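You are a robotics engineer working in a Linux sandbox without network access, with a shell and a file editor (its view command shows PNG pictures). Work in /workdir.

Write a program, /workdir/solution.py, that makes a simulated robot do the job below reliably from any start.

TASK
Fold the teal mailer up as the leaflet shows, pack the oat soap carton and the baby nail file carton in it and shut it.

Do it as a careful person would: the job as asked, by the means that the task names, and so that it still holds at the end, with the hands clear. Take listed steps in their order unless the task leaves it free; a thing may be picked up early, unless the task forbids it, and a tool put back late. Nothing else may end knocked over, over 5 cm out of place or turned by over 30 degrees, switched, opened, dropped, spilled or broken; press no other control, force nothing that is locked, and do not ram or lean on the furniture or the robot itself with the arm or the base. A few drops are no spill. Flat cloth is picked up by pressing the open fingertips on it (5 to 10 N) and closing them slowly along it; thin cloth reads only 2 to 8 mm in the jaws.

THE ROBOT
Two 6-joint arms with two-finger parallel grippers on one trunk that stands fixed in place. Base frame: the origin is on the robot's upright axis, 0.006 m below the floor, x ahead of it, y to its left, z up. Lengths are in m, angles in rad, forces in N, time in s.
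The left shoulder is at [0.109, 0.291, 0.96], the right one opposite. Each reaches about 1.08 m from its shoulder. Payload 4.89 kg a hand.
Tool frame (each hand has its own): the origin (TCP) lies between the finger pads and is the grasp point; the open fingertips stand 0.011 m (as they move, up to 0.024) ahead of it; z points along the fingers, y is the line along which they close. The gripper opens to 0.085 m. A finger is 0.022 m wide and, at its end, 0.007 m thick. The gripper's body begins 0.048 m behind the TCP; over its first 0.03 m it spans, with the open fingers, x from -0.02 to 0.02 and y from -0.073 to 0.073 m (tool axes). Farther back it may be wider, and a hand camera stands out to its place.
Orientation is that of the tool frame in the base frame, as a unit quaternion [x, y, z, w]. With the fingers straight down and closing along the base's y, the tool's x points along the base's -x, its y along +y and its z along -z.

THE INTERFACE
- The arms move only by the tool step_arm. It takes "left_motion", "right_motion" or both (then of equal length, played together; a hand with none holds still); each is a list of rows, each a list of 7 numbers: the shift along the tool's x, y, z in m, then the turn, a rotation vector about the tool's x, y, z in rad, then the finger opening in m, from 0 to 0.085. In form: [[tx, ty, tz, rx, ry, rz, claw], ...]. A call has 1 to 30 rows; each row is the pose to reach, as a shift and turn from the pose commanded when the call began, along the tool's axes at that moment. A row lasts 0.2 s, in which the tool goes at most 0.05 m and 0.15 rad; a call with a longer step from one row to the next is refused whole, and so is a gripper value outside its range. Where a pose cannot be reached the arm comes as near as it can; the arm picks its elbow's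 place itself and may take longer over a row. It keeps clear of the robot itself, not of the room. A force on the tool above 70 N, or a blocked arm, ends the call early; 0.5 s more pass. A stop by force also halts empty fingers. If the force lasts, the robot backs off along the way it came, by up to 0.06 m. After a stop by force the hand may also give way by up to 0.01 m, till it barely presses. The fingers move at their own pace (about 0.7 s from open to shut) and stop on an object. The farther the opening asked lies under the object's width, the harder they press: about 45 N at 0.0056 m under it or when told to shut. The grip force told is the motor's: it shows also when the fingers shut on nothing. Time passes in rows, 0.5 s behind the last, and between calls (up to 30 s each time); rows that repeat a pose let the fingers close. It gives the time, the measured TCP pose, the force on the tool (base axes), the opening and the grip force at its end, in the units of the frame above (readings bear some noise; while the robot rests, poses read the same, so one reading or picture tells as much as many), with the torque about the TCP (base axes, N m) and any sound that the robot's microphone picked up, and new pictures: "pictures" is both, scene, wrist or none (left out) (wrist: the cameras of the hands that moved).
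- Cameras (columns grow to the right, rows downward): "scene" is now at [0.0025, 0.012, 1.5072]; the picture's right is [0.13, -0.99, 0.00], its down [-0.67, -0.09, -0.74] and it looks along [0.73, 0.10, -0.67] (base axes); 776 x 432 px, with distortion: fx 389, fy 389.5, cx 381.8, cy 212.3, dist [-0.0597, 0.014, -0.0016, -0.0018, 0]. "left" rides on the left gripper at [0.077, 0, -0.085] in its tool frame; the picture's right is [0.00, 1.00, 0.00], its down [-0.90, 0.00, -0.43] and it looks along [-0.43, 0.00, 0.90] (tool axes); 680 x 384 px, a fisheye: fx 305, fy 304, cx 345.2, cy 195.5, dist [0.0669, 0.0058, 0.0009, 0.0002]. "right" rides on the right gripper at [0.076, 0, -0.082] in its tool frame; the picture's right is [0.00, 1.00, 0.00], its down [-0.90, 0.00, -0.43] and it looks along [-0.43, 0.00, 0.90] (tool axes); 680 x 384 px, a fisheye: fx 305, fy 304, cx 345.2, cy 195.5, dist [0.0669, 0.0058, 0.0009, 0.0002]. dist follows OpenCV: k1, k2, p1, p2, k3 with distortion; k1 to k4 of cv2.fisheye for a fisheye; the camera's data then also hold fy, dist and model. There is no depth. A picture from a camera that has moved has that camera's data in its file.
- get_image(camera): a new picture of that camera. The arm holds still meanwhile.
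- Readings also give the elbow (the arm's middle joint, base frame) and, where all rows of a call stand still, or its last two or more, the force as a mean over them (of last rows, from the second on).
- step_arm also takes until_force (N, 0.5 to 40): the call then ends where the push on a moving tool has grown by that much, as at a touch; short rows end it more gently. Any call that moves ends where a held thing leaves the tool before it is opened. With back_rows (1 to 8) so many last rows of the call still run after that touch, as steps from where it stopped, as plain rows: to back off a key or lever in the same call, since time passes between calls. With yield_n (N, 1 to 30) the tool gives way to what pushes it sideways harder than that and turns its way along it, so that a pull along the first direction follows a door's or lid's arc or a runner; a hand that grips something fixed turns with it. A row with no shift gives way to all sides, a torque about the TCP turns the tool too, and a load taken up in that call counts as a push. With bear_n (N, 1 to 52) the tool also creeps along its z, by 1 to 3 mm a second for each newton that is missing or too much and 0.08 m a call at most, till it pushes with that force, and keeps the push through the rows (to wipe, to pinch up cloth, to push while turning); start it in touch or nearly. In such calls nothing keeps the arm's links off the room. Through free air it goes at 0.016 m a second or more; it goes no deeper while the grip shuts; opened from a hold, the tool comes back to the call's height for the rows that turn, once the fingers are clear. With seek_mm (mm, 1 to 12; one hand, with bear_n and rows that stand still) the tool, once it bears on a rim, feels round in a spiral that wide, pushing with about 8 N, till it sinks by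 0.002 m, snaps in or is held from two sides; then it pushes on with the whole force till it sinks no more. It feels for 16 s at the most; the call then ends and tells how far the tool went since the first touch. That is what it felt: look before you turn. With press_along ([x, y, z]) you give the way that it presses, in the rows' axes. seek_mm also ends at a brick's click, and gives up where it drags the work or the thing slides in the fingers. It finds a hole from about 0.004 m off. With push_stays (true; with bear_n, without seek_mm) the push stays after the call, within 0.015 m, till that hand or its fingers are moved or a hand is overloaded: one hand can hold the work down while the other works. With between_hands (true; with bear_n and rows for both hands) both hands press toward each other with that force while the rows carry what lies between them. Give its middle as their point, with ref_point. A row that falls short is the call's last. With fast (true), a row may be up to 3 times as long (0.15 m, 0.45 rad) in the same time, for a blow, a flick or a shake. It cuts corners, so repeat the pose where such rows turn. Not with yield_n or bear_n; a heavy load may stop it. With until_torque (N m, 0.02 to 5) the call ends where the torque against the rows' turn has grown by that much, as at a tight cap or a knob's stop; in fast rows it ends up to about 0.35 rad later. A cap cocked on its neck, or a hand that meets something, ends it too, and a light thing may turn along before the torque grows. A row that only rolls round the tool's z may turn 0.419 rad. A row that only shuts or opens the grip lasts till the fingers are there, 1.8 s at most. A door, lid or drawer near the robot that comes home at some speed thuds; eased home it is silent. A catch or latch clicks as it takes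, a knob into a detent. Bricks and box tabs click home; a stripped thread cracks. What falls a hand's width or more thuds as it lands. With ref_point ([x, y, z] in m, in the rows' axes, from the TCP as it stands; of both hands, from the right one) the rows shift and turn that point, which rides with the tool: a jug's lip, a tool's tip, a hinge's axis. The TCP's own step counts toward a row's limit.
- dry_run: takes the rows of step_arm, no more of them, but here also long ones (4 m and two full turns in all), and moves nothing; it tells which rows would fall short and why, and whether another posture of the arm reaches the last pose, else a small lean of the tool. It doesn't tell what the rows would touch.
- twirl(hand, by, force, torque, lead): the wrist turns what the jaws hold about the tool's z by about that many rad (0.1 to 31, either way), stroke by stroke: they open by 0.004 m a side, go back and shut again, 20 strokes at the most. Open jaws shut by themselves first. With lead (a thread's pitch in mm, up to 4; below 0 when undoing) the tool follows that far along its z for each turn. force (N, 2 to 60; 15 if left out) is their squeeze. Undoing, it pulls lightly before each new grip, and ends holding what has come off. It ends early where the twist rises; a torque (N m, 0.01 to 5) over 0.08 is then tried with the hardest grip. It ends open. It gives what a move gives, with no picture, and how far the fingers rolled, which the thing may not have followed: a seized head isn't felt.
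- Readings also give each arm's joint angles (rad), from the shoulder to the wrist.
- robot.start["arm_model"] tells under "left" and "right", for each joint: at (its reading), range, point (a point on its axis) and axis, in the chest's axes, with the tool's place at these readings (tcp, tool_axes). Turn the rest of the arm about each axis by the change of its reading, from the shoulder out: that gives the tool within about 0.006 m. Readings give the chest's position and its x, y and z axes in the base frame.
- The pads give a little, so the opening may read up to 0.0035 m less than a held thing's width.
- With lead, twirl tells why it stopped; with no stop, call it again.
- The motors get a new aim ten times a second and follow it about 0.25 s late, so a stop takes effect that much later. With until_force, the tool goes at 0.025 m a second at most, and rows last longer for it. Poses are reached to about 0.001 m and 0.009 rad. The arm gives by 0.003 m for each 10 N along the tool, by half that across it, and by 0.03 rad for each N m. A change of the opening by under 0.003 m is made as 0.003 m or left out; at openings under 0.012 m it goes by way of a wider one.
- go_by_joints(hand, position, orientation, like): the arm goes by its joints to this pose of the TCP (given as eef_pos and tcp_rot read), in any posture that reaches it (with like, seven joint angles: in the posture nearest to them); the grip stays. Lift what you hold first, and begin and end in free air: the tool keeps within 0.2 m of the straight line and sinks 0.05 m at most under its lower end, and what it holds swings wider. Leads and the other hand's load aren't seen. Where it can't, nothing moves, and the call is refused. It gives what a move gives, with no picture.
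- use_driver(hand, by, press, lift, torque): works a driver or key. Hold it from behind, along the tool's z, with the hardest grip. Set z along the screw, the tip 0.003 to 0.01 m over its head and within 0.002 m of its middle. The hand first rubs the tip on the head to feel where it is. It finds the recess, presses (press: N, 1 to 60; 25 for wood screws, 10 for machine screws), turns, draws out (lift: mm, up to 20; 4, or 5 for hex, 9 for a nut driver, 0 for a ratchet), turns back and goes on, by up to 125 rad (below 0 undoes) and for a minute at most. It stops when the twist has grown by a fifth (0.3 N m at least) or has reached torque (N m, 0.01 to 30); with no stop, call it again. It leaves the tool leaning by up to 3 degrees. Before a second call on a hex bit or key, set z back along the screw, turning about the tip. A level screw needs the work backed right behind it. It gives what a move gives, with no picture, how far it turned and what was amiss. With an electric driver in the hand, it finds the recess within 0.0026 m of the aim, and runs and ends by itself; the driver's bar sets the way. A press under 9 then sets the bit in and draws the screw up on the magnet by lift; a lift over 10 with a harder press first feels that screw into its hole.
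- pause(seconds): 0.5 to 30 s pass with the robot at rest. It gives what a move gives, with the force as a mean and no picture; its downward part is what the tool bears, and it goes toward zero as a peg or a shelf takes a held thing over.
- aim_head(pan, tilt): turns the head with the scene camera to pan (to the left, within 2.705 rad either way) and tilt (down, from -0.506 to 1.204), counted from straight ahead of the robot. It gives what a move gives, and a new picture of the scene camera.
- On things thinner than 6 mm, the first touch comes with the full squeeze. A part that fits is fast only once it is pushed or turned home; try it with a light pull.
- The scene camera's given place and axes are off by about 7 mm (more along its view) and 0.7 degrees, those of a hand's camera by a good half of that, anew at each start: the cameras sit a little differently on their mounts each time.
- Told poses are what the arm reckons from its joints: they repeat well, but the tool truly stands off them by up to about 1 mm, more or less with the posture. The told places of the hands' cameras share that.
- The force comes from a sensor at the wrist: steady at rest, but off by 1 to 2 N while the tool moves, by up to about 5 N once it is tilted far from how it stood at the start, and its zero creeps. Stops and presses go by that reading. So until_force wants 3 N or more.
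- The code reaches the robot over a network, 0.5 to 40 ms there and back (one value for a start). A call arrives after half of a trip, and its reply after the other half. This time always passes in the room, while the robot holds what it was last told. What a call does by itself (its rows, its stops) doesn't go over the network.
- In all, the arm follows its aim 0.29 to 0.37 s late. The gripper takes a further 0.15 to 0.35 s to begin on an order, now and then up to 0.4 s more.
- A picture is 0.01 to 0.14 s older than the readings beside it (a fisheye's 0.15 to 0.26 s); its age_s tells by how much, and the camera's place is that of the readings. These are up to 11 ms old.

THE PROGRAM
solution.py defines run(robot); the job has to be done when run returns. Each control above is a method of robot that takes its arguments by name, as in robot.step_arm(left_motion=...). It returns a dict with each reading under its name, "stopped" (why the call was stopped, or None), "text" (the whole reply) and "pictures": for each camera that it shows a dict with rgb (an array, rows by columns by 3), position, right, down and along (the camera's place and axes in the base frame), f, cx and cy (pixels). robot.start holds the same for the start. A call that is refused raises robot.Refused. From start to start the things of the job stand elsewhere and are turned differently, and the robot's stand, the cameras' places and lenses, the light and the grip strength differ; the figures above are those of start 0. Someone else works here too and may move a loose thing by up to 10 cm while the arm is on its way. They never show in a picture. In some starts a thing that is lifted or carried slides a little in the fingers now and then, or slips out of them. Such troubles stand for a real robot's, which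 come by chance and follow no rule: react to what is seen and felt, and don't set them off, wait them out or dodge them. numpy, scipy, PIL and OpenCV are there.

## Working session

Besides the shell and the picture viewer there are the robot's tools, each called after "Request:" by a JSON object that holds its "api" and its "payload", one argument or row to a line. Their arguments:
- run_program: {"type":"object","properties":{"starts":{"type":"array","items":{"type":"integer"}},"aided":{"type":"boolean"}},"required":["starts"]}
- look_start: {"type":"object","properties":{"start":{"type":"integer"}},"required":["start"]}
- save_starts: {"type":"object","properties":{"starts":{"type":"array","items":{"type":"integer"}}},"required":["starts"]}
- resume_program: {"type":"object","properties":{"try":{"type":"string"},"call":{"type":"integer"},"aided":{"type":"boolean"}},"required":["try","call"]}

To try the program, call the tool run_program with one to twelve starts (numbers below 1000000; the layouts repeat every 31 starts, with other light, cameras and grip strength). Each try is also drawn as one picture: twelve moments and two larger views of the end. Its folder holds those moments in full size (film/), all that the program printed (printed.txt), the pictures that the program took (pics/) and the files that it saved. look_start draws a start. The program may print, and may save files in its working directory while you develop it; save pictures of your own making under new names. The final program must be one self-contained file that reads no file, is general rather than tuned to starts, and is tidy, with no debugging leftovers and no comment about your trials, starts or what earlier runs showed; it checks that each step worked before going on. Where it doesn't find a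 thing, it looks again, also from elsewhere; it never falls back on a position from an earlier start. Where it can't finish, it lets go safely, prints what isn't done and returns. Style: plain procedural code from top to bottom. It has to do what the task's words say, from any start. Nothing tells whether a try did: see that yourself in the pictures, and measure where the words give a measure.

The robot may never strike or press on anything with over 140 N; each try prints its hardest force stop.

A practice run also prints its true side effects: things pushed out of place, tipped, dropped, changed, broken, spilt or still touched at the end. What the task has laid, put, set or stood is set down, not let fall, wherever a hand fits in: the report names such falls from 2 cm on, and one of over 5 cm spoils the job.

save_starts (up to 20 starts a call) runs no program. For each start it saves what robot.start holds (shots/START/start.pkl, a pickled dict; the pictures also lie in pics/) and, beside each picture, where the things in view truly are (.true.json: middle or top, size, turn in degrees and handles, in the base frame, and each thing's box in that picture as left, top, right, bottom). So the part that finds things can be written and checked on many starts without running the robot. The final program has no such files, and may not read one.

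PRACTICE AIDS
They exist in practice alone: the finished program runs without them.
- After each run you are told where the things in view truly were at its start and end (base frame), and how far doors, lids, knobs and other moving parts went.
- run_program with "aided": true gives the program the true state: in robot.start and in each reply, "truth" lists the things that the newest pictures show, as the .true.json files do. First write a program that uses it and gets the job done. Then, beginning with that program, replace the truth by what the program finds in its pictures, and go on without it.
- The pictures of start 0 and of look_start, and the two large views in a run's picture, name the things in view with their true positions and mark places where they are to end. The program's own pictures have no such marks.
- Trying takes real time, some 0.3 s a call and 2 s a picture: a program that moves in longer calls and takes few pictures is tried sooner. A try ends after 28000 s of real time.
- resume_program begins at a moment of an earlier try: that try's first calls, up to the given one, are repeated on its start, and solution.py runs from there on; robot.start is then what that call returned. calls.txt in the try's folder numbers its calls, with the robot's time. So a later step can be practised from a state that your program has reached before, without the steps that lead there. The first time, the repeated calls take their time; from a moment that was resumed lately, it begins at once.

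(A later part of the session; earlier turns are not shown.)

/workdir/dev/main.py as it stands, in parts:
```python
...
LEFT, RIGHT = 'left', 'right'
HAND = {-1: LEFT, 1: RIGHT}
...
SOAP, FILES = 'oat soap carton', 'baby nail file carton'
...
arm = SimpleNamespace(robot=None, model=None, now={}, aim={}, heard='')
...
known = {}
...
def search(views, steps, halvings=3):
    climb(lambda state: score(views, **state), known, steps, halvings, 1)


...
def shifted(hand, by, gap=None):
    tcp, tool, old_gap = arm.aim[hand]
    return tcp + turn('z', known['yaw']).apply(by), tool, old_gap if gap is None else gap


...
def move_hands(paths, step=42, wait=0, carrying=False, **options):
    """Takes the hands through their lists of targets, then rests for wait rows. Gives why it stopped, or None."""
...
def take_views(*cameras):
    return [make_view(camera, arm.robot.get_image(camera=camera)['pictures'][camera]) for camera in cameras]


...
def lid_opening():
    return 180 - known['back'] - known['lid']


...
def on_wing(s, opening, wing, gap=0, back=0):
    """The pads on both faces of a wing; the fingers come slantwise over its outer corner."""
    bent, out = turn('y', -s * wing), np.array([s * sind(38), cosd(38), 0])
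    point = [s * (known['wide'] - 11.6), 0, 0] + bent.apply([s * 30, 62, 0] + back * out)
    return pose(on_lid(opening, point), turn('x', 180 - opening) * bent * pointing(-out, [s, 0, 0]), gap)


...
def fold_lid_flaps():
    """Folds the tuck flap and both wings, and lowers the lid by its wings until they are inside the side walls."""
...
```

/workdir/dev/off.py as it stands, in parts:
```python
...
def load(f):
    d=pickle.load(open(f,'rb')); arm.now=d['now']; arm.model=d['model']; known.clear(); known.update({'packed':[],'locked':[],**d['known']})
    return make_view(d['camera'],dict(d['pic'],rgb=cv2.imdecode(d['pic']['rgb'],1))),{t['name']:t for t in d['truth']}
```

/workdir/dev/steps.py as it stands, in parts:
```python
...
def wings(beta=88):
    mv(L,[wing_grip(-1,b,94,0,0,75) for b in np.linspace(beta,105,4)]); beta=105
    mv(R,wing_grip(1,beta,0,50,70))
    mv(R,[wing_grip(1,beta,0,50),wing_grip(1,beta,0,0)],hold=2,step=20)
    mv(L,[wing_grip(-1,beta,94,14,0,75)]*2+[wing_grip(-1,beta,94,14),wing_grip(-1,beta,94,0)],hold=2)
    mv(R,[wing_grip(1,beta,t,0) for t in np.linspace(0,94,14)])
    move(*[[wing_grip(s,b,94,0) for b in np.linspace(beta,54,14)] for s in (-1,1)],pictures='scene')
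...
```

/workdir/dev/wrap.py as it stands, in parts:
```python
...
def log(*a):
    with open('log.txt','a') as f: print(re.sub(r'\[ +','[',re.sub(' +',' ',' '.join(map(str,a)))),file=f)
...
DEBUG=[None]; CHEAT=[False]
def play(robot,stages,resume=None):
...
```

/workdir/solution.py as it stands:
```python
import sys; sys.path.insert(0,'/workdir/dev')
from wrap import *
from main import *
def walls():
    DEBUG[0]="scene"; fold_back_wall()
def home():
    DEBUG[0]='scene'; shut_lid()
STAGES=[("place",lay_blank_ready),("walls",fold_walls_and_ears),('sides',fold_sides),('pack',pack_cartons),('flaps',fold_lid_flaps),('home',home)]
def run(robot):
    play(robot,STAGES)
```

```bash
cd /workdir && grep -n "file\[\|soap\[" runs/079_start202/log.txt | sed -E 's/^([0-9]+:[0-9]+ [a-z_:0-9]+).*((file|soap)\[.*)/\1 \2/' | tail -20; cat src/20_camera.py src/30_fit.py
```

```text
244:284 carry_in:1267 file[199.6 -0.5 46.1 0.5 0. ]
247:288 carry_in:1276 file[-34.9 -0.4 69.1 -0.5 13. ]
248:289 carry_in:1283 file[-33.8 6.6 17.1 -0.5 13. ]
249:290 pack_carton:1317 file[-34.8 6.9 12.1 0.5 0. ]
273:315 carry_in:1267 soap[199.9 -0.1 46.1 -0.5 0. ]
276:319 carry_in:1276 soap[30.5 -1.1 71.1 -0.5 11. ]
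277:320 carry_in:1283 soap[31.3 12.2 17.1 -0.5 11. ]
278:321 pack_carton:1317 file[-38.1 6.6 12.1 1.5 0. ]
291:337 pinch_wing:1365 soap[34.8 12.5 13.1 1.3 0. ] rw=13
292:338 let_wing_go:1378 file[-36. 9.7 12.1 0.3 0. ] rw=11
295:341 fold_tuck_flap:1400 file[-38.4 15.6 12.1 -2.7 0. ] rw=7 tuck=54
299:347 pinch_wing:1365 file[-39.3 5.7 12.1 0.5 0. ] lw=20
300:348 swing_lid:1385 file[-36. 2. 12.1 2.5 0. ] rw=94 lw=94 lid=-11
302:350 swing_lid:1385 file[-36.2 -3.8 12.1 1.5 0. ] lid=36
# ---------------------------------------------------------------- cameras

def mount_keys(camera):
    return [f'{camera} mount {i}' for i in range(6)]


def camera_pose(view, state=known):
    """A camera's place and axes (rows: right, down, along), corrected for how it sits on its mount."""
    error = np.array([state.get(key, 0.) for key in mount_keys(view['camera'])])
    axes = np.array([view['right'], view['down'], view['along']])
    return 1000 * np.array(view['position']) + error[:3] @ axes, cv2.Rodrigues(np.radians(error[3:]))[0] @ axes


def project(view, points, state=known):
    eye, axes = camera_pose(view, state)
    x, y, z = np.moveaxis((points - eye) @ axes.T, -1, 0)
    k = view['dist']
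    if view['model'] == 'fisheye':
        r = np.hypot(x, y) + 1e-9
        angle = np.arctan2(r, z)
        x, y = np.array([x, y]) * angle * np.polyval([*k[3::-1], 1], angle ** 2) / r
    else:
        x, y = np.clip(np.array([x, y]) / np.maximum(z, 1), -3, 3)
        r = x * x + y * y
        gain = np.polyval([k[4], k[1], k[0], 1], r)
        x, y = (x * gain + 2 * k[2] * x * y + k[3] * (r + 2 * x * x),
                y * gain + 2 * k[3] * x * y + k[2] * (r + 2 * y * y))
    return np.stack([x * view['f'] + view['cx'], y * view['fy'] + view['cy']], -1)


def camera_rays(view, pixels):
    """The ways in which these pixels look, in the camera's axes."""
    lens = np.array([[view['f'], 0, view['cx']], [0, view['fy'], view['cy']], [0, 0, 1.]])
    undistort = cv2.fisheye.undistortPoints if view['model'] == 'fisheye' else cv2.undistortPoints
    flat = undistort(np.array(pixels, float).reshape(-1, 1, 2), lens, np.array(view['dist'], float))[:, 0]
    return unit(np.c_[flat, np.ones(len(flat))])


def in_picture(view, pixels, border=0):
    return ((pixels >= border) & (pixels <= np.array(view['rgb'].shape[1::-1]) - 1 - border)).all(-1)


def sample(image, pixels):
    return ndimage.map_coordinates(image, [pixels[..., 1], pixels[..., 0]], order=1, mode='nearest')


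def arm_balls(hand, target, body=True):
    """Balls (x, y, z, radius) that cover the arm at this target, with or without the gripper's body."""
    tcp, tool, gap = target
    end = finger_end(gap)
    parts = [(0, s * y, z, r) for s in (-1, 1) for y, z, r in (
        (gap / 2 + 4, end - 7, 14), (gap / 2 + 4, end - 20, 14), (gap / 2 + 8, end - 34, 16),
        (gap / 2 + 20, end - 48, 19), (gap / 4 + 10, end - 60, 22), (gap / 4 + 42, end - 68, 19), (58, -68, 19))]
    if body:
        parts += [(0, 0, z, 48) for z in (-80, -120, -160, -200)] + [(50, 0, -105, 35), (85, 0, -100, 40)]
    joints = [*wrist_points(hand, tcp, tool), 1000 * np.array(arm.now[f'{hand}_elbow'])]
    joints += [point + 1.3 * (joints[1] - joints[2]) for point in (joints[3], shoulder(hand))]
    return np.array([[*tcp + tool.apply(part[:3]), part[3]] for part in parts]
                    + [[*point, 68] for a, b in zip(joints, joints[1:]) for point in np.linspace(a, b, 7)])


def unhidden(balls, eye, ways, depth):
    """Which rays get this far without meeting one of the balls."""
    centres, radii = balls[:, :3] - eye, balls[:, 3]
    along = ways @ centres.T
    meets = ((centres ** 2).sum(1) - along ** 2 < radii ** 2) & (along > 0) & (along - radii < depth[:, None])
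    return ~meets.any(1)


def screens(view, state):
    """Balls that cover what hides parts of the mailer: the arms and the packed cartons."""
    return np.vstack([view['arms']] + [[*to_room([s * 32, y, 10], state), 33] for s in state['packed'] for y in (-15, 25)])


def make_view(camera, picture):
    """A picture together with how teal its pixels are, where the arms were and a coarse grid of its rays."""
    red, green, blue = np.moveaxis(np.float32(picture['rgb']), -1, 0)
    teal = (green + blue) / 2 - red
    red, green, blue = (cv2.GaussianBlur(channel, (0, 0), 1) for channel in (red, green, blue))
    mask = (np.minimum(green, blue) > 1.15 * red + 5) & (blue < 1.55 * green + 5) & (green < 1.55 * blue + 5)
    arms = np.vstack([arm_balls(hand, measured(hand), hand != camera) for hand in (LEFT, RIGHT)])
    view = dict(picture, camera=camera, teal=teal, mask=np.float32(mask), arms=arms)
    step = 4 if camera == 'scene' else 7
    pixels = np.mgrid[3:mask.shape[1]:step, 3:mask.shape[0]:step].reshape(2, -1).T
    lettering = cv2.morphologyEx(np.uint8(mask), cv2.MORPH_CLOSE, np.ones((step | 1, step | 1))) > 0
    telling = mask | ((np.max([red, green, blue], 0) > 20) & ~lettering)
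    pixels = pixels[telling[pixels[:, 1], pixels[:, 0]]]
    return dict(view, rays=camera_rays(view, pixels), ray_teal=mask[pixels[:, 1], pixels[:, 0]])


# ---------------------------------------------------------------- finding the mailer in pictures

def agreement(views, state):
    """How many rays show teal where this state has the mailer, and how many should but don't."""
    panels, shown, missing = folded(state), 0, 0
    for view in views:
        eye, axes = camera_pose(view, state)
        ways = view['rays'] @ axes
        near = np.linalg.norm(np.cross(ways, to_room([0, 50, 50], state) - eye), axis=1) < 270
        face, depth = cast(panels, eye, ways[near])
        hit = face >= 0
        teal = view['ray_teal'][near][hit][unhidden(screens(view, state), eye, ways[near][hit], depth[hit])]
        shown, missing = shown + teal.sum(), missing + (~teal).sum()
    return shown, missing


def score(views, **changes):
    return np.subtract(*agreement(views, {**known, **changes}))


def covers(views, slack=.12):
    shown, missing = agreement(views, known)
    return missing < slack * shown


def climb(merit, state, steps, halvings, least_gain=0):
    """Steps the named measures of the state, in ever smaller steps, for as long as its merit grows."""
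    best = merit(state)
    for scale in .5 ** np.arange(halvings):
        before = None
        while before != best:
            before = best
            for key, step in steps.items():
                for value in state[key] + np.array([1, -1]) * step * scale:
                    found = merit({**state, key: value})
                    if found > best + least_gain:
                        best, state[key] = found, value
                        break
    return best


def search(views, steps, halvings=3):
    climb(lambda state: score(views, **state), known, steps, halvings, 1)


def on_panels(panels, owners, spots):
    axes, origins = (np.array([panel[i] for panel in panels])[owners] for i in (0, 1))
    return np.einsum('nij,nj->ni', axes, spots) + origins


def edge_matches(view, panels, span):
    """Pairs spots on the rims of the teal faces with the place, within span pixels, where the teal ends."""
    eye, camera = camera_pose(view)
    rim = []
    for index, (axes, origin, outline) in enumerate(panels):
        facing = np.sign(axes[:, 2] @ (eye - origin))
        for a, b in zip(outline, np.roll(outline, -1, 0)):
            count, way = int(np.linalg.norm(b - a) / 4), unit(b - a) * facing
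            rim += [(index, *a + (b - a) * (i + 1) / (count + 1), facing * CARD / 2, *way, 0) for i in range(count)]
    rim = np.array(rim)
    owners, spots = rim[:, 0].astype(int), rim[:, 1:4]
    points = on_panels(panels, owners, spots)
    pixels = project(view, points)
    normals = unit(project(view, on_panels(panels, owners, spots + rim[:, 4:])) - pixels + 1e-9) @ [[0, 1], [-1, 0]]
    keep = in_picture(view, pixels, span + 4) & (unit(points - eye) @ camera[2] > .4)
    keep &= unhidden(screens(view, known), eye, unit(points - eye), np.linalg.norm(points - eye, axis=1))
    if keep.any():
        inside, outside = (cast(panels, eye, camera_rays(view, (pixels + k * normals)[keep]) @ camera)[0]
                           for k in (-3, 2))
        keep[keep] = (inside == owners[keep]) & (outside < 0)
    owners, spots, pixels, normals = owners[keep], spots[keep], pixels[keep], normals[keep]
    offsets = np.arange(-span - 2, span + 2.1, .25)
    line = pixels[:, None] + offsets[:, None] * normals[:, None]
    teal = ndimage.gaussian_filter1d(sample(view['teal'], line), 2.5, axis=1)
    ends = (np.roll(sample(view['mask'], line), 8, 1) > .5) & (np.roll(teal, -8, 1) < .5 * np.roll(teal, 8, 1))
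    drop = (np.roll(teal, 1, 1) - np.roll(teal, -1, 1)) * ends * (abs(offsets) <= span)
    peaks = drop * (drop >= np.roll(drop, 1, 1)) * (drop >= np.roll(drop, -1, 1)) / (1 + (offsets / span) ** 2)
    found = peaks.max(1) > 1
    seen = pixels + offsets[peaks.argmax(1), None] * normals
    return owners[found], spots[found], seen[found], normals[found], len(found)


def refine(views, spreads, spans=(14, 9, 5, 3, 3)):
    """Fits the named measures, each known to about its spread, to the edges. Gives the share of edges that fit."""
    keys, spread = list(spreads), np.array(list(spreads.values()))
    prior = np.array([known.setdefault(key, 0.) for key in keys])
    for span in spans:
        matches = [edge_matches(view, folded(known), span) for view in views]

        def misses(state):
            panels = folded(state)
            return np.concatenate([((project(view, on_panels(panels, owners, spots), state) - seen) * normals).sum(1)
                                   for view, (owners, spots, seen, normals, _) in zip(views, matches)])

        miss, values = misses(known), np.array([known[key] for key in keys])
        slopes = np.array([(misses({**known, key: known[key] + .01}) - miss) / .01 for key in keys]).T
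        change = np.zeros(len(keys))
        for width in np.geomspace(span, max(.7, span / 5), 5):
            weighted = slopes.T / (1 + ((miss + slopes @ change) / width) ** 2) ** 2 / 4
            change = -np.linalg.solve(weighted @ slopes + np.diag(spread ** -2.),
                                      weighted @ miss + (values - prior) / spread ** 2)
        known.update(zip(keys, values + change))
    return (abs(misses(known)) < 2).sum() / max(30, sum(match[4] for match in matches))


def find_blank(view):
    """Fits the flat blank to the teal patches, largest first; a patch's size gives a first height of the table."""
    eye, axes = camera_pose(view)
    parts = [cv2.moments(np.float32(panel[3])) for panel in pattern(known).values()]
    area, moment = (sum(part[key] for part in parts) for key in ('m00', 'm01'))
    contours = cv2.findContours(np.uint8(view['mask']), cv2.RETR_EXTERNAL, cv2.CHAIN_APPROX_NONE)[0]
    for contour in sorted(contours, key=cv2.contourArea, reverse=True)[:8]:
        ways = camera_rays(view, contour) @ axes
        if cv2.contourArea(contour) < 2000 or ways[:, 2].max() > -.2:
            continue
        patch = cv2.moments(np.float32(ways[:, :2] / -ways[:, 2:]))
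        middle = eye + np.sqrt(area / patch['m00'] ** 3) * np.array([patch['m10'], patch['m01'], -patch['m00']])
        guesses = [dict(zip('xyz', middle - turn('z', yaw).apply([0, moment / area, 0])), yaw=yaw)
                   for yaw in range(-270, 90, 15)]
        known.update(max(guesses, key=lambda guess: score([view], **guess)))
        search([view], dict(x=16, y=16, z=16, yaw=6))
        if score([view]) > 200 and refine([view], dict(x=50, y=50, z=50, yaw=10)) > .7:
            return True
    return False


def top_view(view, x, y, z):
    """The picture's colours, as logarithms, at these places on a level plane; NaN where they can't be seen."""
    points = np.stack([x, y, np.full(x.shape, z)], -1)
    pixels = project(view, points)
    colours = np.log(8 + np.stack([sample(np.float32(view['rgb'][..., i]), pixels) for i in range(3)], -1))
    teal = sample(cv2.dilate(view['mask'], np.ones((5, 5))), pixels) > 0
    return np.where((in_picture(view, pixels) & ~teal)[..., None], colours, np.nan)


def find_table_edge(view):
    """The near edge of the table's top as (a point on it, the way into the table), or None."""
    inward, sideways = np.meshgrid(np.arange(-380., -30, 2), np.arange(-400., 401, 12), indexing='ij')
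    lines = []
    for heading in np.arange(-40, 40.1, .5):
        c, s = cosd(heading), sind(heading)
        red = top_view(view, known['x'] + c * inward - s * sideways, known['y'] + s * inward + c * sideways, known['z'])[..., 0]
        rise = np.clip(np.roll(red, -2, 0) - np.roll(red, 2, 0), -.3, .3)[2:-2]
        rise = np.nansum(rise, 1) / np.maximum(np.isfinite(rise).sum(1), 20)
        lines.append(((np.maximum(rise, 0) ** 3).sum(), heading, red))
    _, heading, red = max(lines, key=lambda line: line[0])
    level = np.exp(np.ma.median(np.ma.masked_invalid(red), axis=1).filled(0))
    rise = np.gradient(level)
    foot = np.argmax(ndimage.uniform_filter1d(rise, 15)[8:-8]) + 8
    peaks = [i for i in range(foot - 7, min(foot + 14, len(rise) - 1))
             if rise[i - 1] <= rise[i] >= rise[i + 1] and rise[i] > .3 * rise[foot - 7:foot + 8].max()]
    if not peaks:
        return None
    way = np.array([cosd(heading), sind(heading)])
    return np.array([known['x'], known['y']]) + way * inward[peaks[-1], 0], way


def find_tray(view, edge):
    """The corners of the white tray, an oblong that is bluer than the wood all round it, or None."""
    x, y = np.meshgrid(np.arange(350., 1300, 4), np.arange(-900., 900, 4), indexing='ij')
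    colours = top_view(view, x, y, known['z'] + 5)
    blue = colours[..., 2] - colours[..., :2].mean(-1)
    inward = (x - edge[0][0]) * edge[1][0] + (y - edge[0][1]) * edge[1][1]
    wood = (inward > 0) & (np.hypot(x - known['x'], y - known['y']) < 400)
    light = colours[..., 2] > np.nanmedian(colours[..., 2][wood]) - .3
    blue = np.float32(np.where(light & (inward > 0), np.clip(blue - np.nanmedian(blue[wood]), -.05, .3), 0))
    i, j = 4 * np.mgrid[-40:41, -40:41]
    trays = []
    for angle in range(0, 180, 5):
        u, v = i * cosd(angle) + j * sind(angle), j * cosd(angle) - i * sind(angle)
        steps = []
        for out, along, half in ((u - 105, v, 70), (-u - 105, v, 70), (v - 70, u, 105), (-v - 70, u, 105)):
            inner, outer = ((abs(out + offset) < 9) & (abs(along) < half) for offset in (12, -15))
            steps.append(cv2.filter2D(blue, -1, inner / inner.sum() - outer / outer.sum()))
        contrast = (np.min(steps, 0) * np.mean(np.maximum(steps, 0), 0)) * (inward > 60) * (inward < 520)
        best = np.unravel_index(contrast.argmax(), x.shape)
        trays.append((contrast[best], (x[best], y[best]), angle))
    contrast, middle, angle = max(trays)
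    return cv2.boxPoints((middle, (215, 145), angle)) if contrast > .04 ** 2 else None
```

```bash
cd /workdir && cat > t13.py <<'E'
import sys,glob,pickle,re,numpy as np
for d in sorted(sum([glob.glob(f'runs/{a}*') for a in sys.argv[1:]],[])):
    try: L=open(d+'/log.txt').read()
    except: continue
    m=re.search(r'== flaps @(\d+)',L)
    if not m: continue
    n0=int(m[1]); out=[]; M0=None; size={}
    for f in sorted(glob.glob(d+'/v*.pkl')):
        n=int(f[-7:-4])
        if n<n0-4: continue
        T={t['name']:t for t in pickle.load(open(f,'rb'))['truth']}
        if 'teal mailer' not in T: continue
        M=T['teal mailer']; c=np.array(M['centre'])*1000; a=np.radians(M['yaw']); R=np.array([[np.cos(a),np.sin(a)],[-np.sin(a),np.cos(a)]])
        M0=c if M0 is None else M0
        s=''
        for k in ('baby nail file carton','oat soap carton'):
            if k in T:
                p=R@(np.array(T[k]['centre'])*1000-c)[:2]; s+=f' {k[0]}{p[1]:.0f}'; size[k[0]]=round(max(T[k]['size'])*1000)
        if s:
            e=f"[{n-n0}: M{(R@(c-M0)[:2])[0]:.0f},{(R@(c-M0)[:2])[1]:.0f}{s}]"
            if not out or out[-1].split(':')[1]!=e.split(':')[1]: out.append(e)
    print(d[5:],size,' '.join(out))
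E
python3 t13.py 073 074 079
```

```text
073_start122 {'b': 89, 'o': 75} [-2: M0,0 b11 o15] [10: M1,4 b10 o14] [17: M-2,8 b10 o14] [20: M-3,9 b10 o14] [28: M-0,11 b7 o13] [34: M1,11 b7 o13] [53: M-0,11 b8 o13]
073_start124 {'b': 82, 'o': 71} [-1: M0,0 b13 o13] [10: M2,3 b11 o11] [17: M-10,17 b10 o11] [20: M-10,18 b11 o10] [28: M-10,18 b9 o8] [34: M-9,19 b8 o7] [53: M-10,19 b8 o8]
073_start137 {'b': 90, 'o': 77} [-2: M0,0 b9 o10] [10: M0,4 b8 o10] [17: M-4,12 b5 o6] [20: M-5,12 b5 o6] [29: M-5,11 b2 o3] [35: M-5,12 b1 o2] [54: M-6,12 b1 o3] [55: M-6,12 o3]
073_start154 {'b': 86, 'o': 71} [-2: M0,0 b11 o12] [10: M2,4 b10 o12] [17: M-7,16 b9 o12] [20: M-8,18 b9 o11] [28: M-4,20 b8 o9] [34: M-3,20 b7 o9] [53: M-3,21 b8 o9]
073_start159 {'b': 81, 'o': 71} [-2: M0,0 b12 o13] [10: M0,6 b12 o11] [17: M-8,16 b8 o10] [20: M-9,17 b8 o10] [28: M-8,21 b2 o4] [34: M-8,22 b2 o3] [54: M-8,22 b3]
073_start164 {'b': 91, 'o': 75} [-2: M0,0 b6 o13] [10: M0,6 b7 o13] [17: M-7,15 b5 o13] [28: M-6,17 b4 o12] [34: M-5,16 b4 o13] [53: M-6,18 b4 o13] [54: M-6,18 b4]
073_start166 {'b': 86, 'o': 74} [-2: M0,0 b10 o14] [10: M-0,3 b9 o13] [17: M-8,16 b7 o11] [20: M-9,17 b7 o11] [28: M-7,18 b4 o9] [53: M-8,19 b4 o9]
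073_start172 {'b': 86, 'o': 80} [-2: M0,0 b11 o14] [10: M-0,5 b10 o12] [17: M-4,12 b10 o12] [18: M-4,13 b9 o11] [20: M-5,14 b9 o12] [22: M-5,15 b8 o11] [29: M-4,16 b6 o8] [55: M-4,17 b6 o8]
074_start157 {'b': 83, 'o': 72} [-2: M0,0 b12 o14] [10: M2,3 b12 o12] [17: M1,9 b10 o12] [20: M-1,10 b10 o12] [28: M0,10 b5 o7] [34: M1,10 b6 o6] [53: M1,10 b6 o7]
074_start160 {'b': 79, 'o': 74} [-2: M0,0 b12 o12] [10: M1,5 b11 o11] [17: M-3,13 b9 o10] [20: M-4,13 b11 o10] [28: M-5,109 b3 o2] [34: M-3,109 b2 o2] [53: M-3,110 b2 o1] [54: M-3,110 b2]
074_start164 {'b': 91, 'o': 75} [-2: M0,0 b8 o14] [10: M1,6 b7 o14] [17: M-8,17 b7 o14] [20: M-9,19 b7 o13] [28: M-9,20 b5 o13] [53: M-10,21 b5 o13] [54: M-10,21 b5]
074_start175 {'b': 80, 'o': 81} [-2: M0,0 b12 o13] [10: M2,1 b12 o13] [17: M-9,15 b12 o14] [20: M-11,17 b12 o14] [28: M-9,17 b13 o15] [34: M-8,16 b13 o15]
074_start180 {'b': 81, 'o': 76} [-2: M0,0 b14 o12] [10: M0,3 b13 o12] [17: M-1,7 b13 o12] [30: M0,10 b13 o13]
074_start186 {'b': 82, 'o': 71} [-4: M0,0 b13 o13] [10: M1,5 b11 o13] [17: M-1,10 b11 o13] [20: M-2,10 b12 o13] [28: M-1,13 b12 o13] [34: M0,11 b13 o15] [53: M0,12 b12 o14]
074_start190 {'b': 81, 'o': 71} [-2: M0,0 b14 o12] [10: M1,3 b12 o12] [17: M-8,15 b12 o10] [20: M-9,17 b12 o9] [28: M-9,21 b8 o7] [34: M-8,20 b9 o7] [53: M-10,21 b9 o7]
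074_start194 {'b': 82, 'o': 69} [-2: M0,0 b11 o13] [10: M-1,6 b10 o12] [17: M-8,16 b11 o12] [29: M-6,40 b12 o12] [35: M-5,40 b11 o12]
079_start202 {'b': 92, 'o': 77} [-2: M0,0 b7 o13] [10: M1,2 b7 o12] [17: M-4,11 b5 o10] [20: M-5,12 b4 o11] [28: M-3,69 b-5 o3] [34: M-3,71 b-6 o2] [53: M-2,71 b-5 o2] [54: M-2,71 b-5]
079_start210 {'b': 89, 'o': 79} [-2: M0,0 b10 o13] [10: M0,3 b9 o13] [17: M-6,13 b9 o12] [20: M-7,14 b10 o13] [21: M-7,15 b9 o13] [28: M-5,15 b8 o13] [53: M-5,16 b8 o13]
```

```bash
cd /workdir && for r in 073_start159 074_start157 074_start160 073_start137 079_start202 074_start194 074_start186; do echo $r; sed -n '/== flaps/,/== home/p' runs/$r/log.txt | grep -v "TRACK" | tail -4 | sed -E 's/g[0-9.]+\/[0-9.]+//g' | cut -c1-230; done
```

```text
073_start159
329 swing_lid:1365 l[-80. 38.8 130.7] F[-1.9 -0.1 -0.8]  r[80.4 38.9 130.9] F[2.8 0.8 -0.7]  M[0.2 -1.3 1.2 -0.3 0. ] lw=94 rw=94 lid=-10
330 swing_lid:1365 l[-80.3 16.3 120.9] F[-3. -0.2 2.6]  r[80.2 17.1 121.5] F[3.6 1.6 -0.1]  M[0.2 -1.3 1.2 0.7 0. ] file[-35.6 3.1 12.7 2.7 0. ] lid=9
331 swing_lid:1365 l[-80.3 -4.1 97.3] F[-1.8 0.6 0.6]  r[79.8 -3.1 97.5] F[3.1 1.5 2.4]  M[-0.6 0.3 1.2 0.7 0. ] lid=36
== home @331 t=602 real=902
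074_start157
323 swing_lid:1384 l[-81.1 38.7 130.3] F[-2.5 0.1 -2.6]  r[79.6 39.1 131.2] F[1. 0. -1.]  M[-1.1 0.3 0.9 -0.1 0. ] rw=93 lw=95 lid=-11
324 swing_lid:1384 l[-80.7 16.8 119.5] F[-3.5 0.7 -1.2]  r[80.3 16.6 120.6] F[1.4 -0. 1.9]  M[-1. -0.7 0.9 -1.1 0. ] soap[-34.5 6.6 14.4 -0.1 0. ] file[33.8 4.1 12.4 -0.1 0. ] lid=10
325 swing_lid:1384 l[-80.8 -3.8 96. ] F[-1.8 0.1 -1.6]  r[79.9 -4.6 97.3] F[-1.1 0.5 4.3]  lid=37
== home @325 t=584 real=931
074_start160
324 swing_lid:1384 l[-81. 39.1 130.6] F[-3.2 0.5 -0.4]  r[79.9 39.2 130.6] F[1.7 -0.3 0.3]  M[-0.1 0.6 2.4 -0.5 0. ] rw=94 lw=94 lid=-11
325 swing_lid:1384 l[-80.7 16.3 120.2] F[-4.6 0.8 1. ]  r[80. 17.2 120.8] F[1.9 0.2 3. ]  M[0.7 -0.5 1.4 0.5 0. ] soap[-32.7 6. 14.9 1.5 0. ] lid=9
326 swing_lid:1384 l[-80.8 -4.3 97. ] F[-5.7 3.4 1.4]  r[80.5 -3.6 97.7] F[-0.2 -0.5 5.8]  soap[-32.7 1.6 14.9 1.5 0. ] file[34.1 2.9 13.9 0.5 0. ] lid=36
== home @326 t=602 real=968
073_start137
327 swing_lid:1365 l[-80.1 38.3 131.1] F[-2. 1.3 1.9]  r[80.3 38.1 130. ] F[2.6 0. 0.2]  M[-1.3 -2.7 2. -0.7 0. ] rw=93 lw=95 lid=-11
328 swing_lid:1365 l[-80.1 16.7 121.2] F[-3.1 1.9 3.3]  r[80.3 16.5 121.1] F[3.4 -0. 2.2]  M[-1.2 -1.7 2. -0.7 0. ] soap[28.6 0.3 14.5 -0.7 0. ] lid=8
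329 swing_lid:1365 l[-80.4 -4.3 97.8] F[-3. 1.3 3. ]  r[80.2 -3.7 98.8] F[4.2 0.7 7.4]  file[-40.4 -0. 13.5 0.3 0. ] lid=35
== home @329 t=602 real=914
079_start202
348 swing_lid:1385 l[-79.8 38.8 130.9] F[0.1 0.1 0.1]  r[79.8 38.9 130.7] F[0.9 -0.1 0.2]  M[0.2 -0.3 -0.4 0.5 0. ] file[-36. 2. 12.1 2.5 0. ] rw=94 lw=94 lid=-11
349 swing_lid:1385 l[-79.8 17. 121.3] F[-0.9 0.2 3. ]  r[79.9 16.7 120.8] F[1.5 -0.7 1.6]  M[-0.7 -0.1 -0.4 0.5 0. ] lid=9
350 swing_lid:1385 l[-80. -3.6 98.2] F[0.2 -0.1 4.8]  r[79.8 -3.8 97.6] F[1.2 0.1 -1.4]  M[-0.5 1.1 -0.4 -0.5 0. ] soap[33.6 3.4 13.1 0.5 0. ] file[-36.2 -3.8 12.1 1.5 0. ] lid=36
== home @350 t=637 real=1204
074_start194
331 swing_lid:1384 l[-80.6 38.6 131.1] F[-0.1 -1. 1.8]  r[79.8 38.6 130.9] F[2.7 0.3 -2.1]  M[0.7 -0.6 1.7 0.7 0. ] soap[-31.1 11.5 15.2 0.7 0. ] file[36.4 10.9 14.2 1.7 0. ] lw=94 rw=94 lid=-11
332 swing_lid:1384 l[-80.4 16.4 121.1] F[0.3 -1.9 5.6]  r[80.3 16.4 120.2] F[4.3 0.6 -1.4]  M[0.5 -1.6 1.7 0.7 0. ] lid=9
333 swing_lid:1384 l[-80.7 -4. 97.9] F[2.7 -1.6 8.9]  r[80.1 -3.3 96.7] F[3.6 0.1 -1.2]  M[0.4 -0.6 1.7 0.7 0. ] soap[-31.5 10.6 15.2 0.7 0. ] file[37. 9.9 14.2 1.7 0. ] lid=36
== home @333 t=609 real=962
074_start186
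337 swing_lid:1384 l[-80. 38.4 130.5] F[3. -0.7 3.4]  r[79.7 38.9 130. ] F[-0. 0. -0.3]  M[0.9 1.1 -0.2 0.5 0. ] rw=94 lw=94 lid=-11
338 swing_lid:1384 l[-79.6 16.5 120.6] F[3.4 -0.8 4.2]  r[80. 16.9 119.7] F[2.9 -0.5 1.1]  M[-0.1 1.1 -0.2 0.5 0. ] lid=9
339 swing_lid:1384 l[-79.6 -4. 97.3] F[5.2 -1.5 7.1]  r[80. -3.3 96.7] F[3.7 -1.4 3.1]  M[-0.1 2.1 -0.2 -0.5 0. ] lid=35
== home @339 t=638 real=956
```

```bash
cd /workdir && cat > exp_creep.py <<'E'
import sys; sys.path.insert(0,'/workdir/dev')
from wrap import *
from main import *
import main as m
def rel():
    T=arm.robot.T; M=T['teal mailer']; c=np.array(M['centre'])*1000; a=np.radians(M['yaw']); R=np.array([[np.cos(a),np.sin(a)],[-np.sin(a),np.cos(a)]])
    log('REL',c,M.get('tilt'),*[(k[:4],R@(np.array(T[k]['centre'])*1000-c)[:2]) for k in (FILES,SOAP) if k in T],*[(k[12:],T[k]['centre'][2]) for k in ('teal mailer front wall','teal mailer back wall') if k in T])
def swing_lid(opening, wings):
    paths = {HAND[s]: [on_wing(s, *angles) for angles in np.linspace(
        (lid_opening(), known[f'{HAND[s]} wing']), (opening, wing), 14)] for s, wing in wings.items()}
    for a,b in ((0,4),(4,8),(8,11),(11,14)):
        move_hands({h:p[a:b] for h,p in paths.items()}, step=15); rel()
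    known.update({f'{HAND[s]} wing': wing for s, wing in wings.items()}, lid=180 - opening - known['back'])
m.swing_lid=swing_lid
def flaps():
    DEBUG[0]='both'; fold_lid_flaps()
def run(robot):
    play(robot,[('flaps',flaps)],('079_start202',325))
E
cp exp_creep.py solution.py
```

```text
(no output)
```

Request:
{"api": "resume_program", "payload": {
  "try": "079_start202",
  "call": 325,
  "aided": true
}}

```text
start 202: the program ran to its end; ended at 645 s after 38 calls; force stops 1, the hardest at 70 N; side effects: gift box right dust is still touched; gift box left dust is still touched; picture: runs/080_start202/film.png
truly, at the start (base frame, m): teal mailer middle [0.673, 0.286, 0.746], turned -51.0 degrees; oat soap carton middle [0.878, -0.061, 0.759], turned 145.0 degrees; teal mailer inside top [0.676, 0.288, 0.748], turned -51.0 degrees; baby nail file carton middle [0.8, -0.006, 0.758], turned 145.0 degrees; teal mailer left back ear middle [0.668, 0.43, 0.746], turned to 0.0 degrees (shut 90.0, open 0.0); teal mailer left inner wall middle [0.55, 0.436, 0.746], turned to -0.0 degrees (shut 90.0, open 0.0); teal mailer left wall top middle [0.572, 0.41, 0.746], turned to -0.0 degrees (shut 90.0, open 0.0); teal mailer left outer wall middle [0.594, 0.383, 0.746], turned to 0.0 degrees (shut 90.0, open 0.0); teal mailer left lid wing middle [0.742, 0.478, 0.746], turned to 0.0 degrees (shut 90.0, open 0.0); gift tray middle [0.839, -0.034, 0.75], turned 145.0 degrees; teal mailer back wall middle [0.741, 0.342, 0.746], turned to -0.0 degrees (shut 90.0, open 0.0); teal mailer left front ear middle [0.533, 0.32, 0.746], turned to -0.0 degrees (shut 90.0, open 0.0); teal mailer lid middle [0.808, 0.396, 0.746], turned to -0.0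 degrees (shut 90.0, open 0.0); teal mailer right front ear middle [0.679, 0.142, 0.746], turned to -0.0 degrees (shut 90.0, open 0.0); teal mailer tuck flap middle [0.872, 0.449, 0.746], turned to -0.0 degrees (shut 90.0, open 0.0); teal mailer front wall middle [0.605, 0.23, 0.746], turned to -0.0 degrees (shut 90.0, open 0.0)
truly, at the end (base frame, m): teal mailer middle [0.672, 0.286, 0.746], turned -80.0 degrees; teal mailer inside top [0.676, 0.287, 0.748], turned -80.0 degrees; baby nail file carton middle [0.661, 0.319, 0.757], turned 102.0 degrees; teal mailer right lid wing middle [0.689, 0.208, 0.84], turned to 93.6 degrees (shut 90.0, open 0.0); teal mailer left lid wing middle [0.662, 0.366, 0.84], turned to 94.2 degrees (shut 90.0, open 0.0); teal mailer left wall top middle [0.656, 0.375, 0.81], turned to 79.3 degrees (shut 90.0, open 0.0); teal mailer right front ear middle [0.656, 0.192, 0.777], turned to 89.5 degrees (shut 90.0, open 0.0); teal mailer left inner wall middle [0.657, 0.372, 0.78], turned to 100.0 degrees (shut 90.0, open 0.0); teal mailer right inner wall middle [0.686, 0.201, 0.778], turned to 87.4 degrees (shut 90.0, open 0.0); teal mailer right outer wall middle [0.688, 0.194, 0.778], turned to 89.6 degrees (shut 90.0, open 0.0); teal mailer left outer wall middle [0.656, 0.379, 0.778], turned to 89.7 degrees (shut 90.0, open 0.0); teal mailer tuck flap middle [0.634, 0.28, 0.897], turned to 54.2 degrees (shut 90.0, open 0.0); teal mailer lid middle [0.694, 0.29, 0.854], turned to 35.1 degrees (shut 90.0, open 0.0); teal mailer front wall middle [0.616, 0.277, 0.778], turned to 89.5 degrees (shut 90.0, open 0.0); teal mailer back wall middle [0.727, 0.296, 0.778], turned to 91.2 degrees (shut 90.0, open 0.0); gift tray middle [0.839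, -0.034, 0.75], turned 145.0 degrees
truly, parts that move: teal mailer left back ear turns from 90 (shut) to 0 (open) degrees: 0 at the start, 0 to 144 on the way, 89.5 at the end; teal mailer left inner wall turns from 90 (shut) to 0 (open) degrees: -0 at the start, -0 to 138.9 on the way, 100 at the end; teal mailer left wall top turns from 90 (shut) to 0 (open) degrees: -0 at the start, -0.4 to 80.9 on the way, 79.3 at the end; teal mailer left outer wall turns from 90 (shut) to 0 (open) degrees: 0 at the start, 0 to 90.5 on the way, 89.7 at the end; teal mailer left lid wing turns from 90 (shut) to 0 (open) degrees: 0 at the start, 0 to 94.5 on the way, 94.2 at the end; teal mailer back wall turns from 90 (shut) to 0 (open) degrees: -0 at the start, -0 to 130.3 on the way, 91.2 at the end; teal mailer left front ear turns from 90 (shut) to 0 (open) degrees: -0 at the start, -0 to 142.9 on the way, 89.5 at the end; teal mailer lid turns from 90 (shut) to 0 (open) degrees: -0 at the start, -66.6 to 35.1 on the way, 35.1 at the end
```

```bash
cd /workdir && sed -n '/341 /,$p' runs/080_start202/log.txt | sed -E "s/g[0-9.]+\/[0-9.]+//g; s/array//g; s/[()']//g; s/ [lr]\[[^]]*\]//g; s/(soap|file|M)\[[^]]*\]//g" | cut -c1-170 | tail -32
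```

```text
343 fold_tuck_flap:1399 F[-0.9 0.7 3.6]    tuck=97
344 fold_tuck_flap:1400 F[-0.1 -0.7 -0.5]     rw=6 tuck=54
347 see 
347 TRACK 0.09 
348 pinch_wing:1363 F[-0.3 -1. -0.4]     rw=4
350 TRACK 0.09 
351 pinch_wing:1365 F[-0.8 -1.4 -1.3]  
352 swing_lid:12 F[4.2 -0.8 -1. ]  F[-6.7 -0.2 -0.6]    rw=25 lw=38
REL [622. 277. 747.] 0 baby, [-35.3, 1.2] oat , [33.9, 8.2] back wall, 0.778
353 swing_lid:12 F[3.4 -1.3 -0.1]  F[-4.4 -0.1 -1. ]  rw=52 lw=60 lid=-6
REL [622. 277. 747.] 0 baby, [-35.3, 1.2] oat , [33.8, 7.2] back wall, 0.778
354 swing_lid:12 F[0.9 -0.8 -0.7]  F[-2. -0.2 0.2]  rw=73 lw=77 lid=-9
REL [622. 277. 747.] 0 baby, [-35.5, 0.2] oat , [33.8, 7.2] back wall, 0.778
355 swing_lid:12 F[0.5 0.1 -0.6]  F[1. 0.5 0.4]   rw=94 lw=94 lid=-11
REL [621. 278. 747.] 0 baby, [-34.5, -0. ] oat , [34.6, 6.1] back wall, 0.778
356 swing_lid:12 F[-0.2 0.1 -0.6]  F[1.1 0.4 1.4]    lid=-7
REL [621. 277. 747.] 0 baby, [-35.5, 0.2] oat , [34.8, 7.1] back wall, 0.778
357 swing_lid:12 F[0.7 1. 0.2]  F[1.2 -0.3 1.7]    lid=-1
REL [621. 278. 747.] 0 baby, [-34.7, -1. ] oat , [34.6, 6.1] back wall, 0.778
358 swing_lid:12 F[0.4 0.6 2.9]  F[0.2 -0.2 0. ]   lid=4
REL [621. 277. 746.] 0 baby, [-35.7, -0.8] oat , [33.6, 6.3] back wall, 0.778
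359 swing_lid:12 F[-0.8 -0.9 4.7]  F[1. 0.9 -1.1]  lid=8
REL [621. 277. 746.] 0 baby, [-35.7, -0.8] oat , [33.4, 5.3] back wall, 0.778
360 swing_lid:12 F[-0.6 0.4 3.4]  F[0.7 -0.7 0.3]     lid=15
REL [669. 286. 746.] 0 baby, [-34.1, -3.1] oat , [35.4, 4.9] front wall, 0.778 back wall, 0.778
361 swing_lid:12 F[-0.6 0.3 2.4]  F[2.1 -0.4 3. ]   lid=23
REL [671. 286. 746.] 0 baby, [-34.4, -5.1] oat , [35.2, 3.9] front wall, 0.778 back wall, 0.778
362 swing_lid:12 F[-0. 0.5 4.9]  F[-0.7 1.9 0.6]  lid=28
REL [671. 286. 746.] 0 baby, [-34.2, -4.1] oat , [35.2, 3.9] front wall, 0.778 back wall, 0.778
363 swing_lid:12 F[0.1 -0.9 3.3]  F[0.3 0.2 1.4]   lid=35
REL [672. 286. 746.] 0 baby, [-34.4, -5.1] oat , [35., 3.] front wall, 0.778 back wall, 0.778
== END @363 t=645 real=205
```

```bash
cd /workdir && python3 - <<'E'
s=open('exp_creep.py').read()
a=s.index('def swing_lid'); b=s.index('m.swing_lid=')
s=s[:a]+'''def swing_lid(opening, wings):
    z=known['z']; known['z']-=2.5*(len(wings)>1)
    paths = {HAND[s]: [on_wing(s, *angles) for angles in np.linspace(
        (lid_opening(), known[f'{HAND[s]} wing']), (opening, wing), 14)] for s, wing in wings.items()}
    known['z']=z
    take_views('scene'); rel()
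    move_hands(paths, step=15, wait=2); rel()
    known.update({f'{HAND[s]} wing': wing for s, wing in wings.items()}, lid=180 - opening - known['back'])
'''+s[b:]
s=s.replace("DEBUG[0]='both'","DEBUG[0]='scene'")
open('exp_creep.py','w').write(s)
E
cp exp_creep.py solution.py
```

```text
(no output)
```

Request:
{"api": "resume_program", "payload": {
  "try": "079_start202",
  "call": 325,
  "aided": true
}}

```text
start 202: the program ran to its end; ended at 639 s after 30 calls; force stops 0; side effects: gift box right dust is still touched; gift box left dust is still touched; picture: runs/081_start202/film.png
truly, at the start (base frame, m): teal mailer middle [0.673, 0.286, 0.746], turned -51.0 degrees; oat soap carton middle [0.878, -0.061, 0.759], turned 145.0 degrees; teal mailer inside top [0.676, 0.288, 0.748], turned -51.0 degrees; baby nail file carton middle [0.8, -0.006, 0.758], turned 145.0 degrees; teal mailer left back ear middle [0.668, 0.43, 0.746], turned to 0.0 degrees (shut 90.0, open 0.0); teal mailer left inner wall middle [0.55, 0.436, 0.746], turned to -0.0 degrees (shut 90.0, open 0.0); teal mailer left wall top middle [0.572, 0.41, 0.746], turned to -0.0 degrees (shut 90.0, open 0.0); teal mailer left outer wall middle [0.594, 0.383, 0.746], turned to 0.0 degrees (shut 90.0, open 0.0); teal mailer left lid wing middle [0.742, 0.478, 0.746], turned to 0.0 degrees (shut 90.0, open 0.0); gift tray middle [0.839, -0.034, 0.75], turned 145.0 degrees; teal mailer back wall middle [0.741, 0.342, 0.746], turned to -0.0 degrees (shut 90.0, open 0.0); teal mailer left front ear middle [0.533, 0.32, 0.746], turned to -0.0 degrees (shut 90.0, open 0.0); teal mailer lid middle [0.808, 0.396, 0.746], turned to -0.0 degrees (shut 90.0, open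 0.0); teal mailer right front ear middle [0.679, 0.142, 0.746], turned to -0.0 degrees (shut 90.0, open 0.0); teal mailer tuck flap middle [0.872, 0.449, 0.746], turned to -0.0 degrees (shut 90.0, open 0.0); teal mailer front wall middle [0.605, 0.23, 0.746], turned to -0.0 degrees (shut 90.0, open 0.0)
truly, at the end (base frame, m): teal mailer middle [0.673, 0.287, 0.746], turned -78.0 degrees; oat soap carton middle [0.688, 0.255, 0.758], turned 102.0 degrees; teal mailer inside top [0.677, 0.288, 0.748], turned -78.0 degrees; baby nail file carton middle [0.665, 0.322, 0.757], turned 104.0 degrees; teal mailer left lid wing middle [0.659, 0.367, 0.838], turned to 93.6 degrees (shut 90.0, open 0.0); teal mailer right lid wing middle [0.691, 0.209, 0.838], turned to 94.2 degrees (shut 90.0, open 0.0); teal mailer left wall top middle [0.655, 0.376, 0.81], turned to 79.4 degrees (shut 90.0, open 0.0); teal mailer right wall top middle [0.691, 0.199, 0.809], turned to 92.1 degrees (shut 90.0, open 0.0); teal mailer right front ear middle [0.66, 0.193, 0.777], turned to 89.5 degrees (shut 90.0, open 0.0); teal mailer right inner wall middle [0.69, 0.203, 0.778], turned to 87.3 degrees (shut 90.0, open 0.0); teal mailer right outer wall middle [0.692, 0.196, 0.778], turned to 89.6 degrees (shut 90.0, open 0.0); teal mailer left outer wall middle [0.654, 0.379, 0.778], turned to 89.7 degrees (shut 90.0, open 0.0); teal mailer tuck flap middle [0.631, 0.279, 0.893], turned to 53.5 degrees (shut 90.0, open 0.0); teal mailer lid middle [0.693, 0.291, 0.852], turned to 38.0 degrees (shut 90.0, open 0.0); teal mailer front wall middle [0.617, 0.276, 0.778], turned to 89.5 degrees (shut 90.0, open 0.0); teal mailer back wall middle [0.728, 0.298, 0.778], turned to 91.2 degrees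 (shut 90.0, open 0.0)
truly, parts that move: teal mailer left back ear turns from 90 (shut) to 0 (open) degrees: 0 at the start, 0 to 89.5 on the way, 89.5 at the end; teal mailer left inner wall turns from 90 (shut) to 0 (open) degrees: -0 at the start, -0 to 99.8 on the way, 99.8 at the end; teal mailer left wall top turns from 90 (shut) to 0 (open) degrees: -0 at the start, -0 to 79.5 on the way, 79.4 at the end; teal mailer left outer wall turns from 90 (shut) to 0 (open) degrees: 0 at the start, 0 to 89.7 on the way, 89.7 at the end; teal mailer left lid wing turns from 90 (shut) to 0 (open) degrees: 0 at the start, 0 to 94.2 on the way, 93.6 at the end; teal mailer back wall turns from 90 (shut) to 0 (open) degrees: -0 at the start, -0 to 91.2 on the way, 91.2 at the end; teal mailer left front ear turns from 90 (shut) to 0 (open) degrees: -0 at the start, -0 to 89.5 on the way, 89.5 at the end; teal mailer lid turns from 90 (shut) to 0 (open) degrees: -0 at the start, -37.3 to 38 on the way, 38 at the end
```

```bash
cd /workdir && cat > rl.sh <<'E'
cat $(ls -d runs/* | tail -1)/log.txt | grep -v "TRACK\| see " | sed -E "s/g[0-9.]+\/[0-9.]+//g; s/array//g; s/[()']//g; s/ [lr]\[[^]]*\]//g; s/(soap|file|M)\[[^]]*\]//g; s/(front|back) wall.*//" | cut -c1-150
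E
sh rl.sh
```

```text
== flaps @325 t=583 real=0
329 pinch_wing:1363 F[-0.8 -0.9 -0.7]  
332 pinch_wing:1365 F[-0.8 -0.6 -0.3]  
REL [604. 270. 746.] 0 baby, [-36.3, 7.9] oat , [33.2, 12.9] 
334 swing_lid:14 F[-0.5 -0.3 1.4]    lid=-1 back=91
REL [608. 270. 746.] 0 baby, [-35.9, 5.7] oat , [32.9, 11.9] 
335 pinch_wing:1363 F[-3. 0.1 0.2]  
338 pinch_wing:1365 F[-2.8 -0.5 -0.4]   rw=13
339 let_wing_go:1378 F[-0.6 -1.3 -1. ]   
340 fold_tuck_flap:1398 F[-0.1 -0.3 -0.6]     rw=9
341 fold_tuck_flap:1399 F[-0.5 1.6 3.8]   tuck=96
342 fold_tuck_flap:1400 F[-0.6 -1.1 0.3]   rw=7 tuck=54
346 pinch_wing:1363 F[-0.2 -0.6 -0.8]     rw=5
349 pinch_wing:1365 F[-1.6 -1.1 -1. ]   lw=22
REL [618. 279. 746.] 0 baby, [-36. , 3.3] oat , [34.1, 9.2] 
351 swing_lid:14 F[-1.7 0.7 5.9]  F[-0.1 0.1 4.6]    lw=94 rw=94 lid=-10
REL [620. 277. 746.] 0 baby, [-35.1, 2.8] oat , [34.5, 9.6] 
REL [620. 277. 746.] 0 baby, [-35.1, 2.8] oat , [34.5, 9.6] 
353 swing_lid:14 F[2. -0.2 5.6]  F[-0.3 -0.6 4.8]   lid=11
REL [620. 277. 746.] 0 baby, [-35.1, 3.4] oat , [34.6, 9. ] 
REL [620. 277. 746.] 0 baby, [-35.1, 3.4] oat , [34.6, 9. ] 
355 swing_lid:14 F[0.7 0.7 5. ]  F[0.9 -1.2 -0. ]    
REL [673. 287. 746.] 0 baby, [-35.9, -0.5] oat , [34.4, 8. ] 
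== END @355 t=639 real=141
```

```bash
cd /workdir && python3 - <<'E'
s=open('exp_creep.py').read()
s=s.replace("fold_lid_flaps()\n","""fold_lid_flaps()
    for by,step in ((-12,.5),(12,.5),(-24,3),(24,3),(-24,24.1),(24,24.1),(-24,8),(24,8)):
        move_hands({h:[shifted(h,[0,by,0])] for h in (LEFT,RIGHT)},step=step,wait=2); log('BY',by,step); rel()
""")
open('exp_creep2.py','w').write(s)
E
cp exp_creep2.py solution.py
```

```text
(no output)
```

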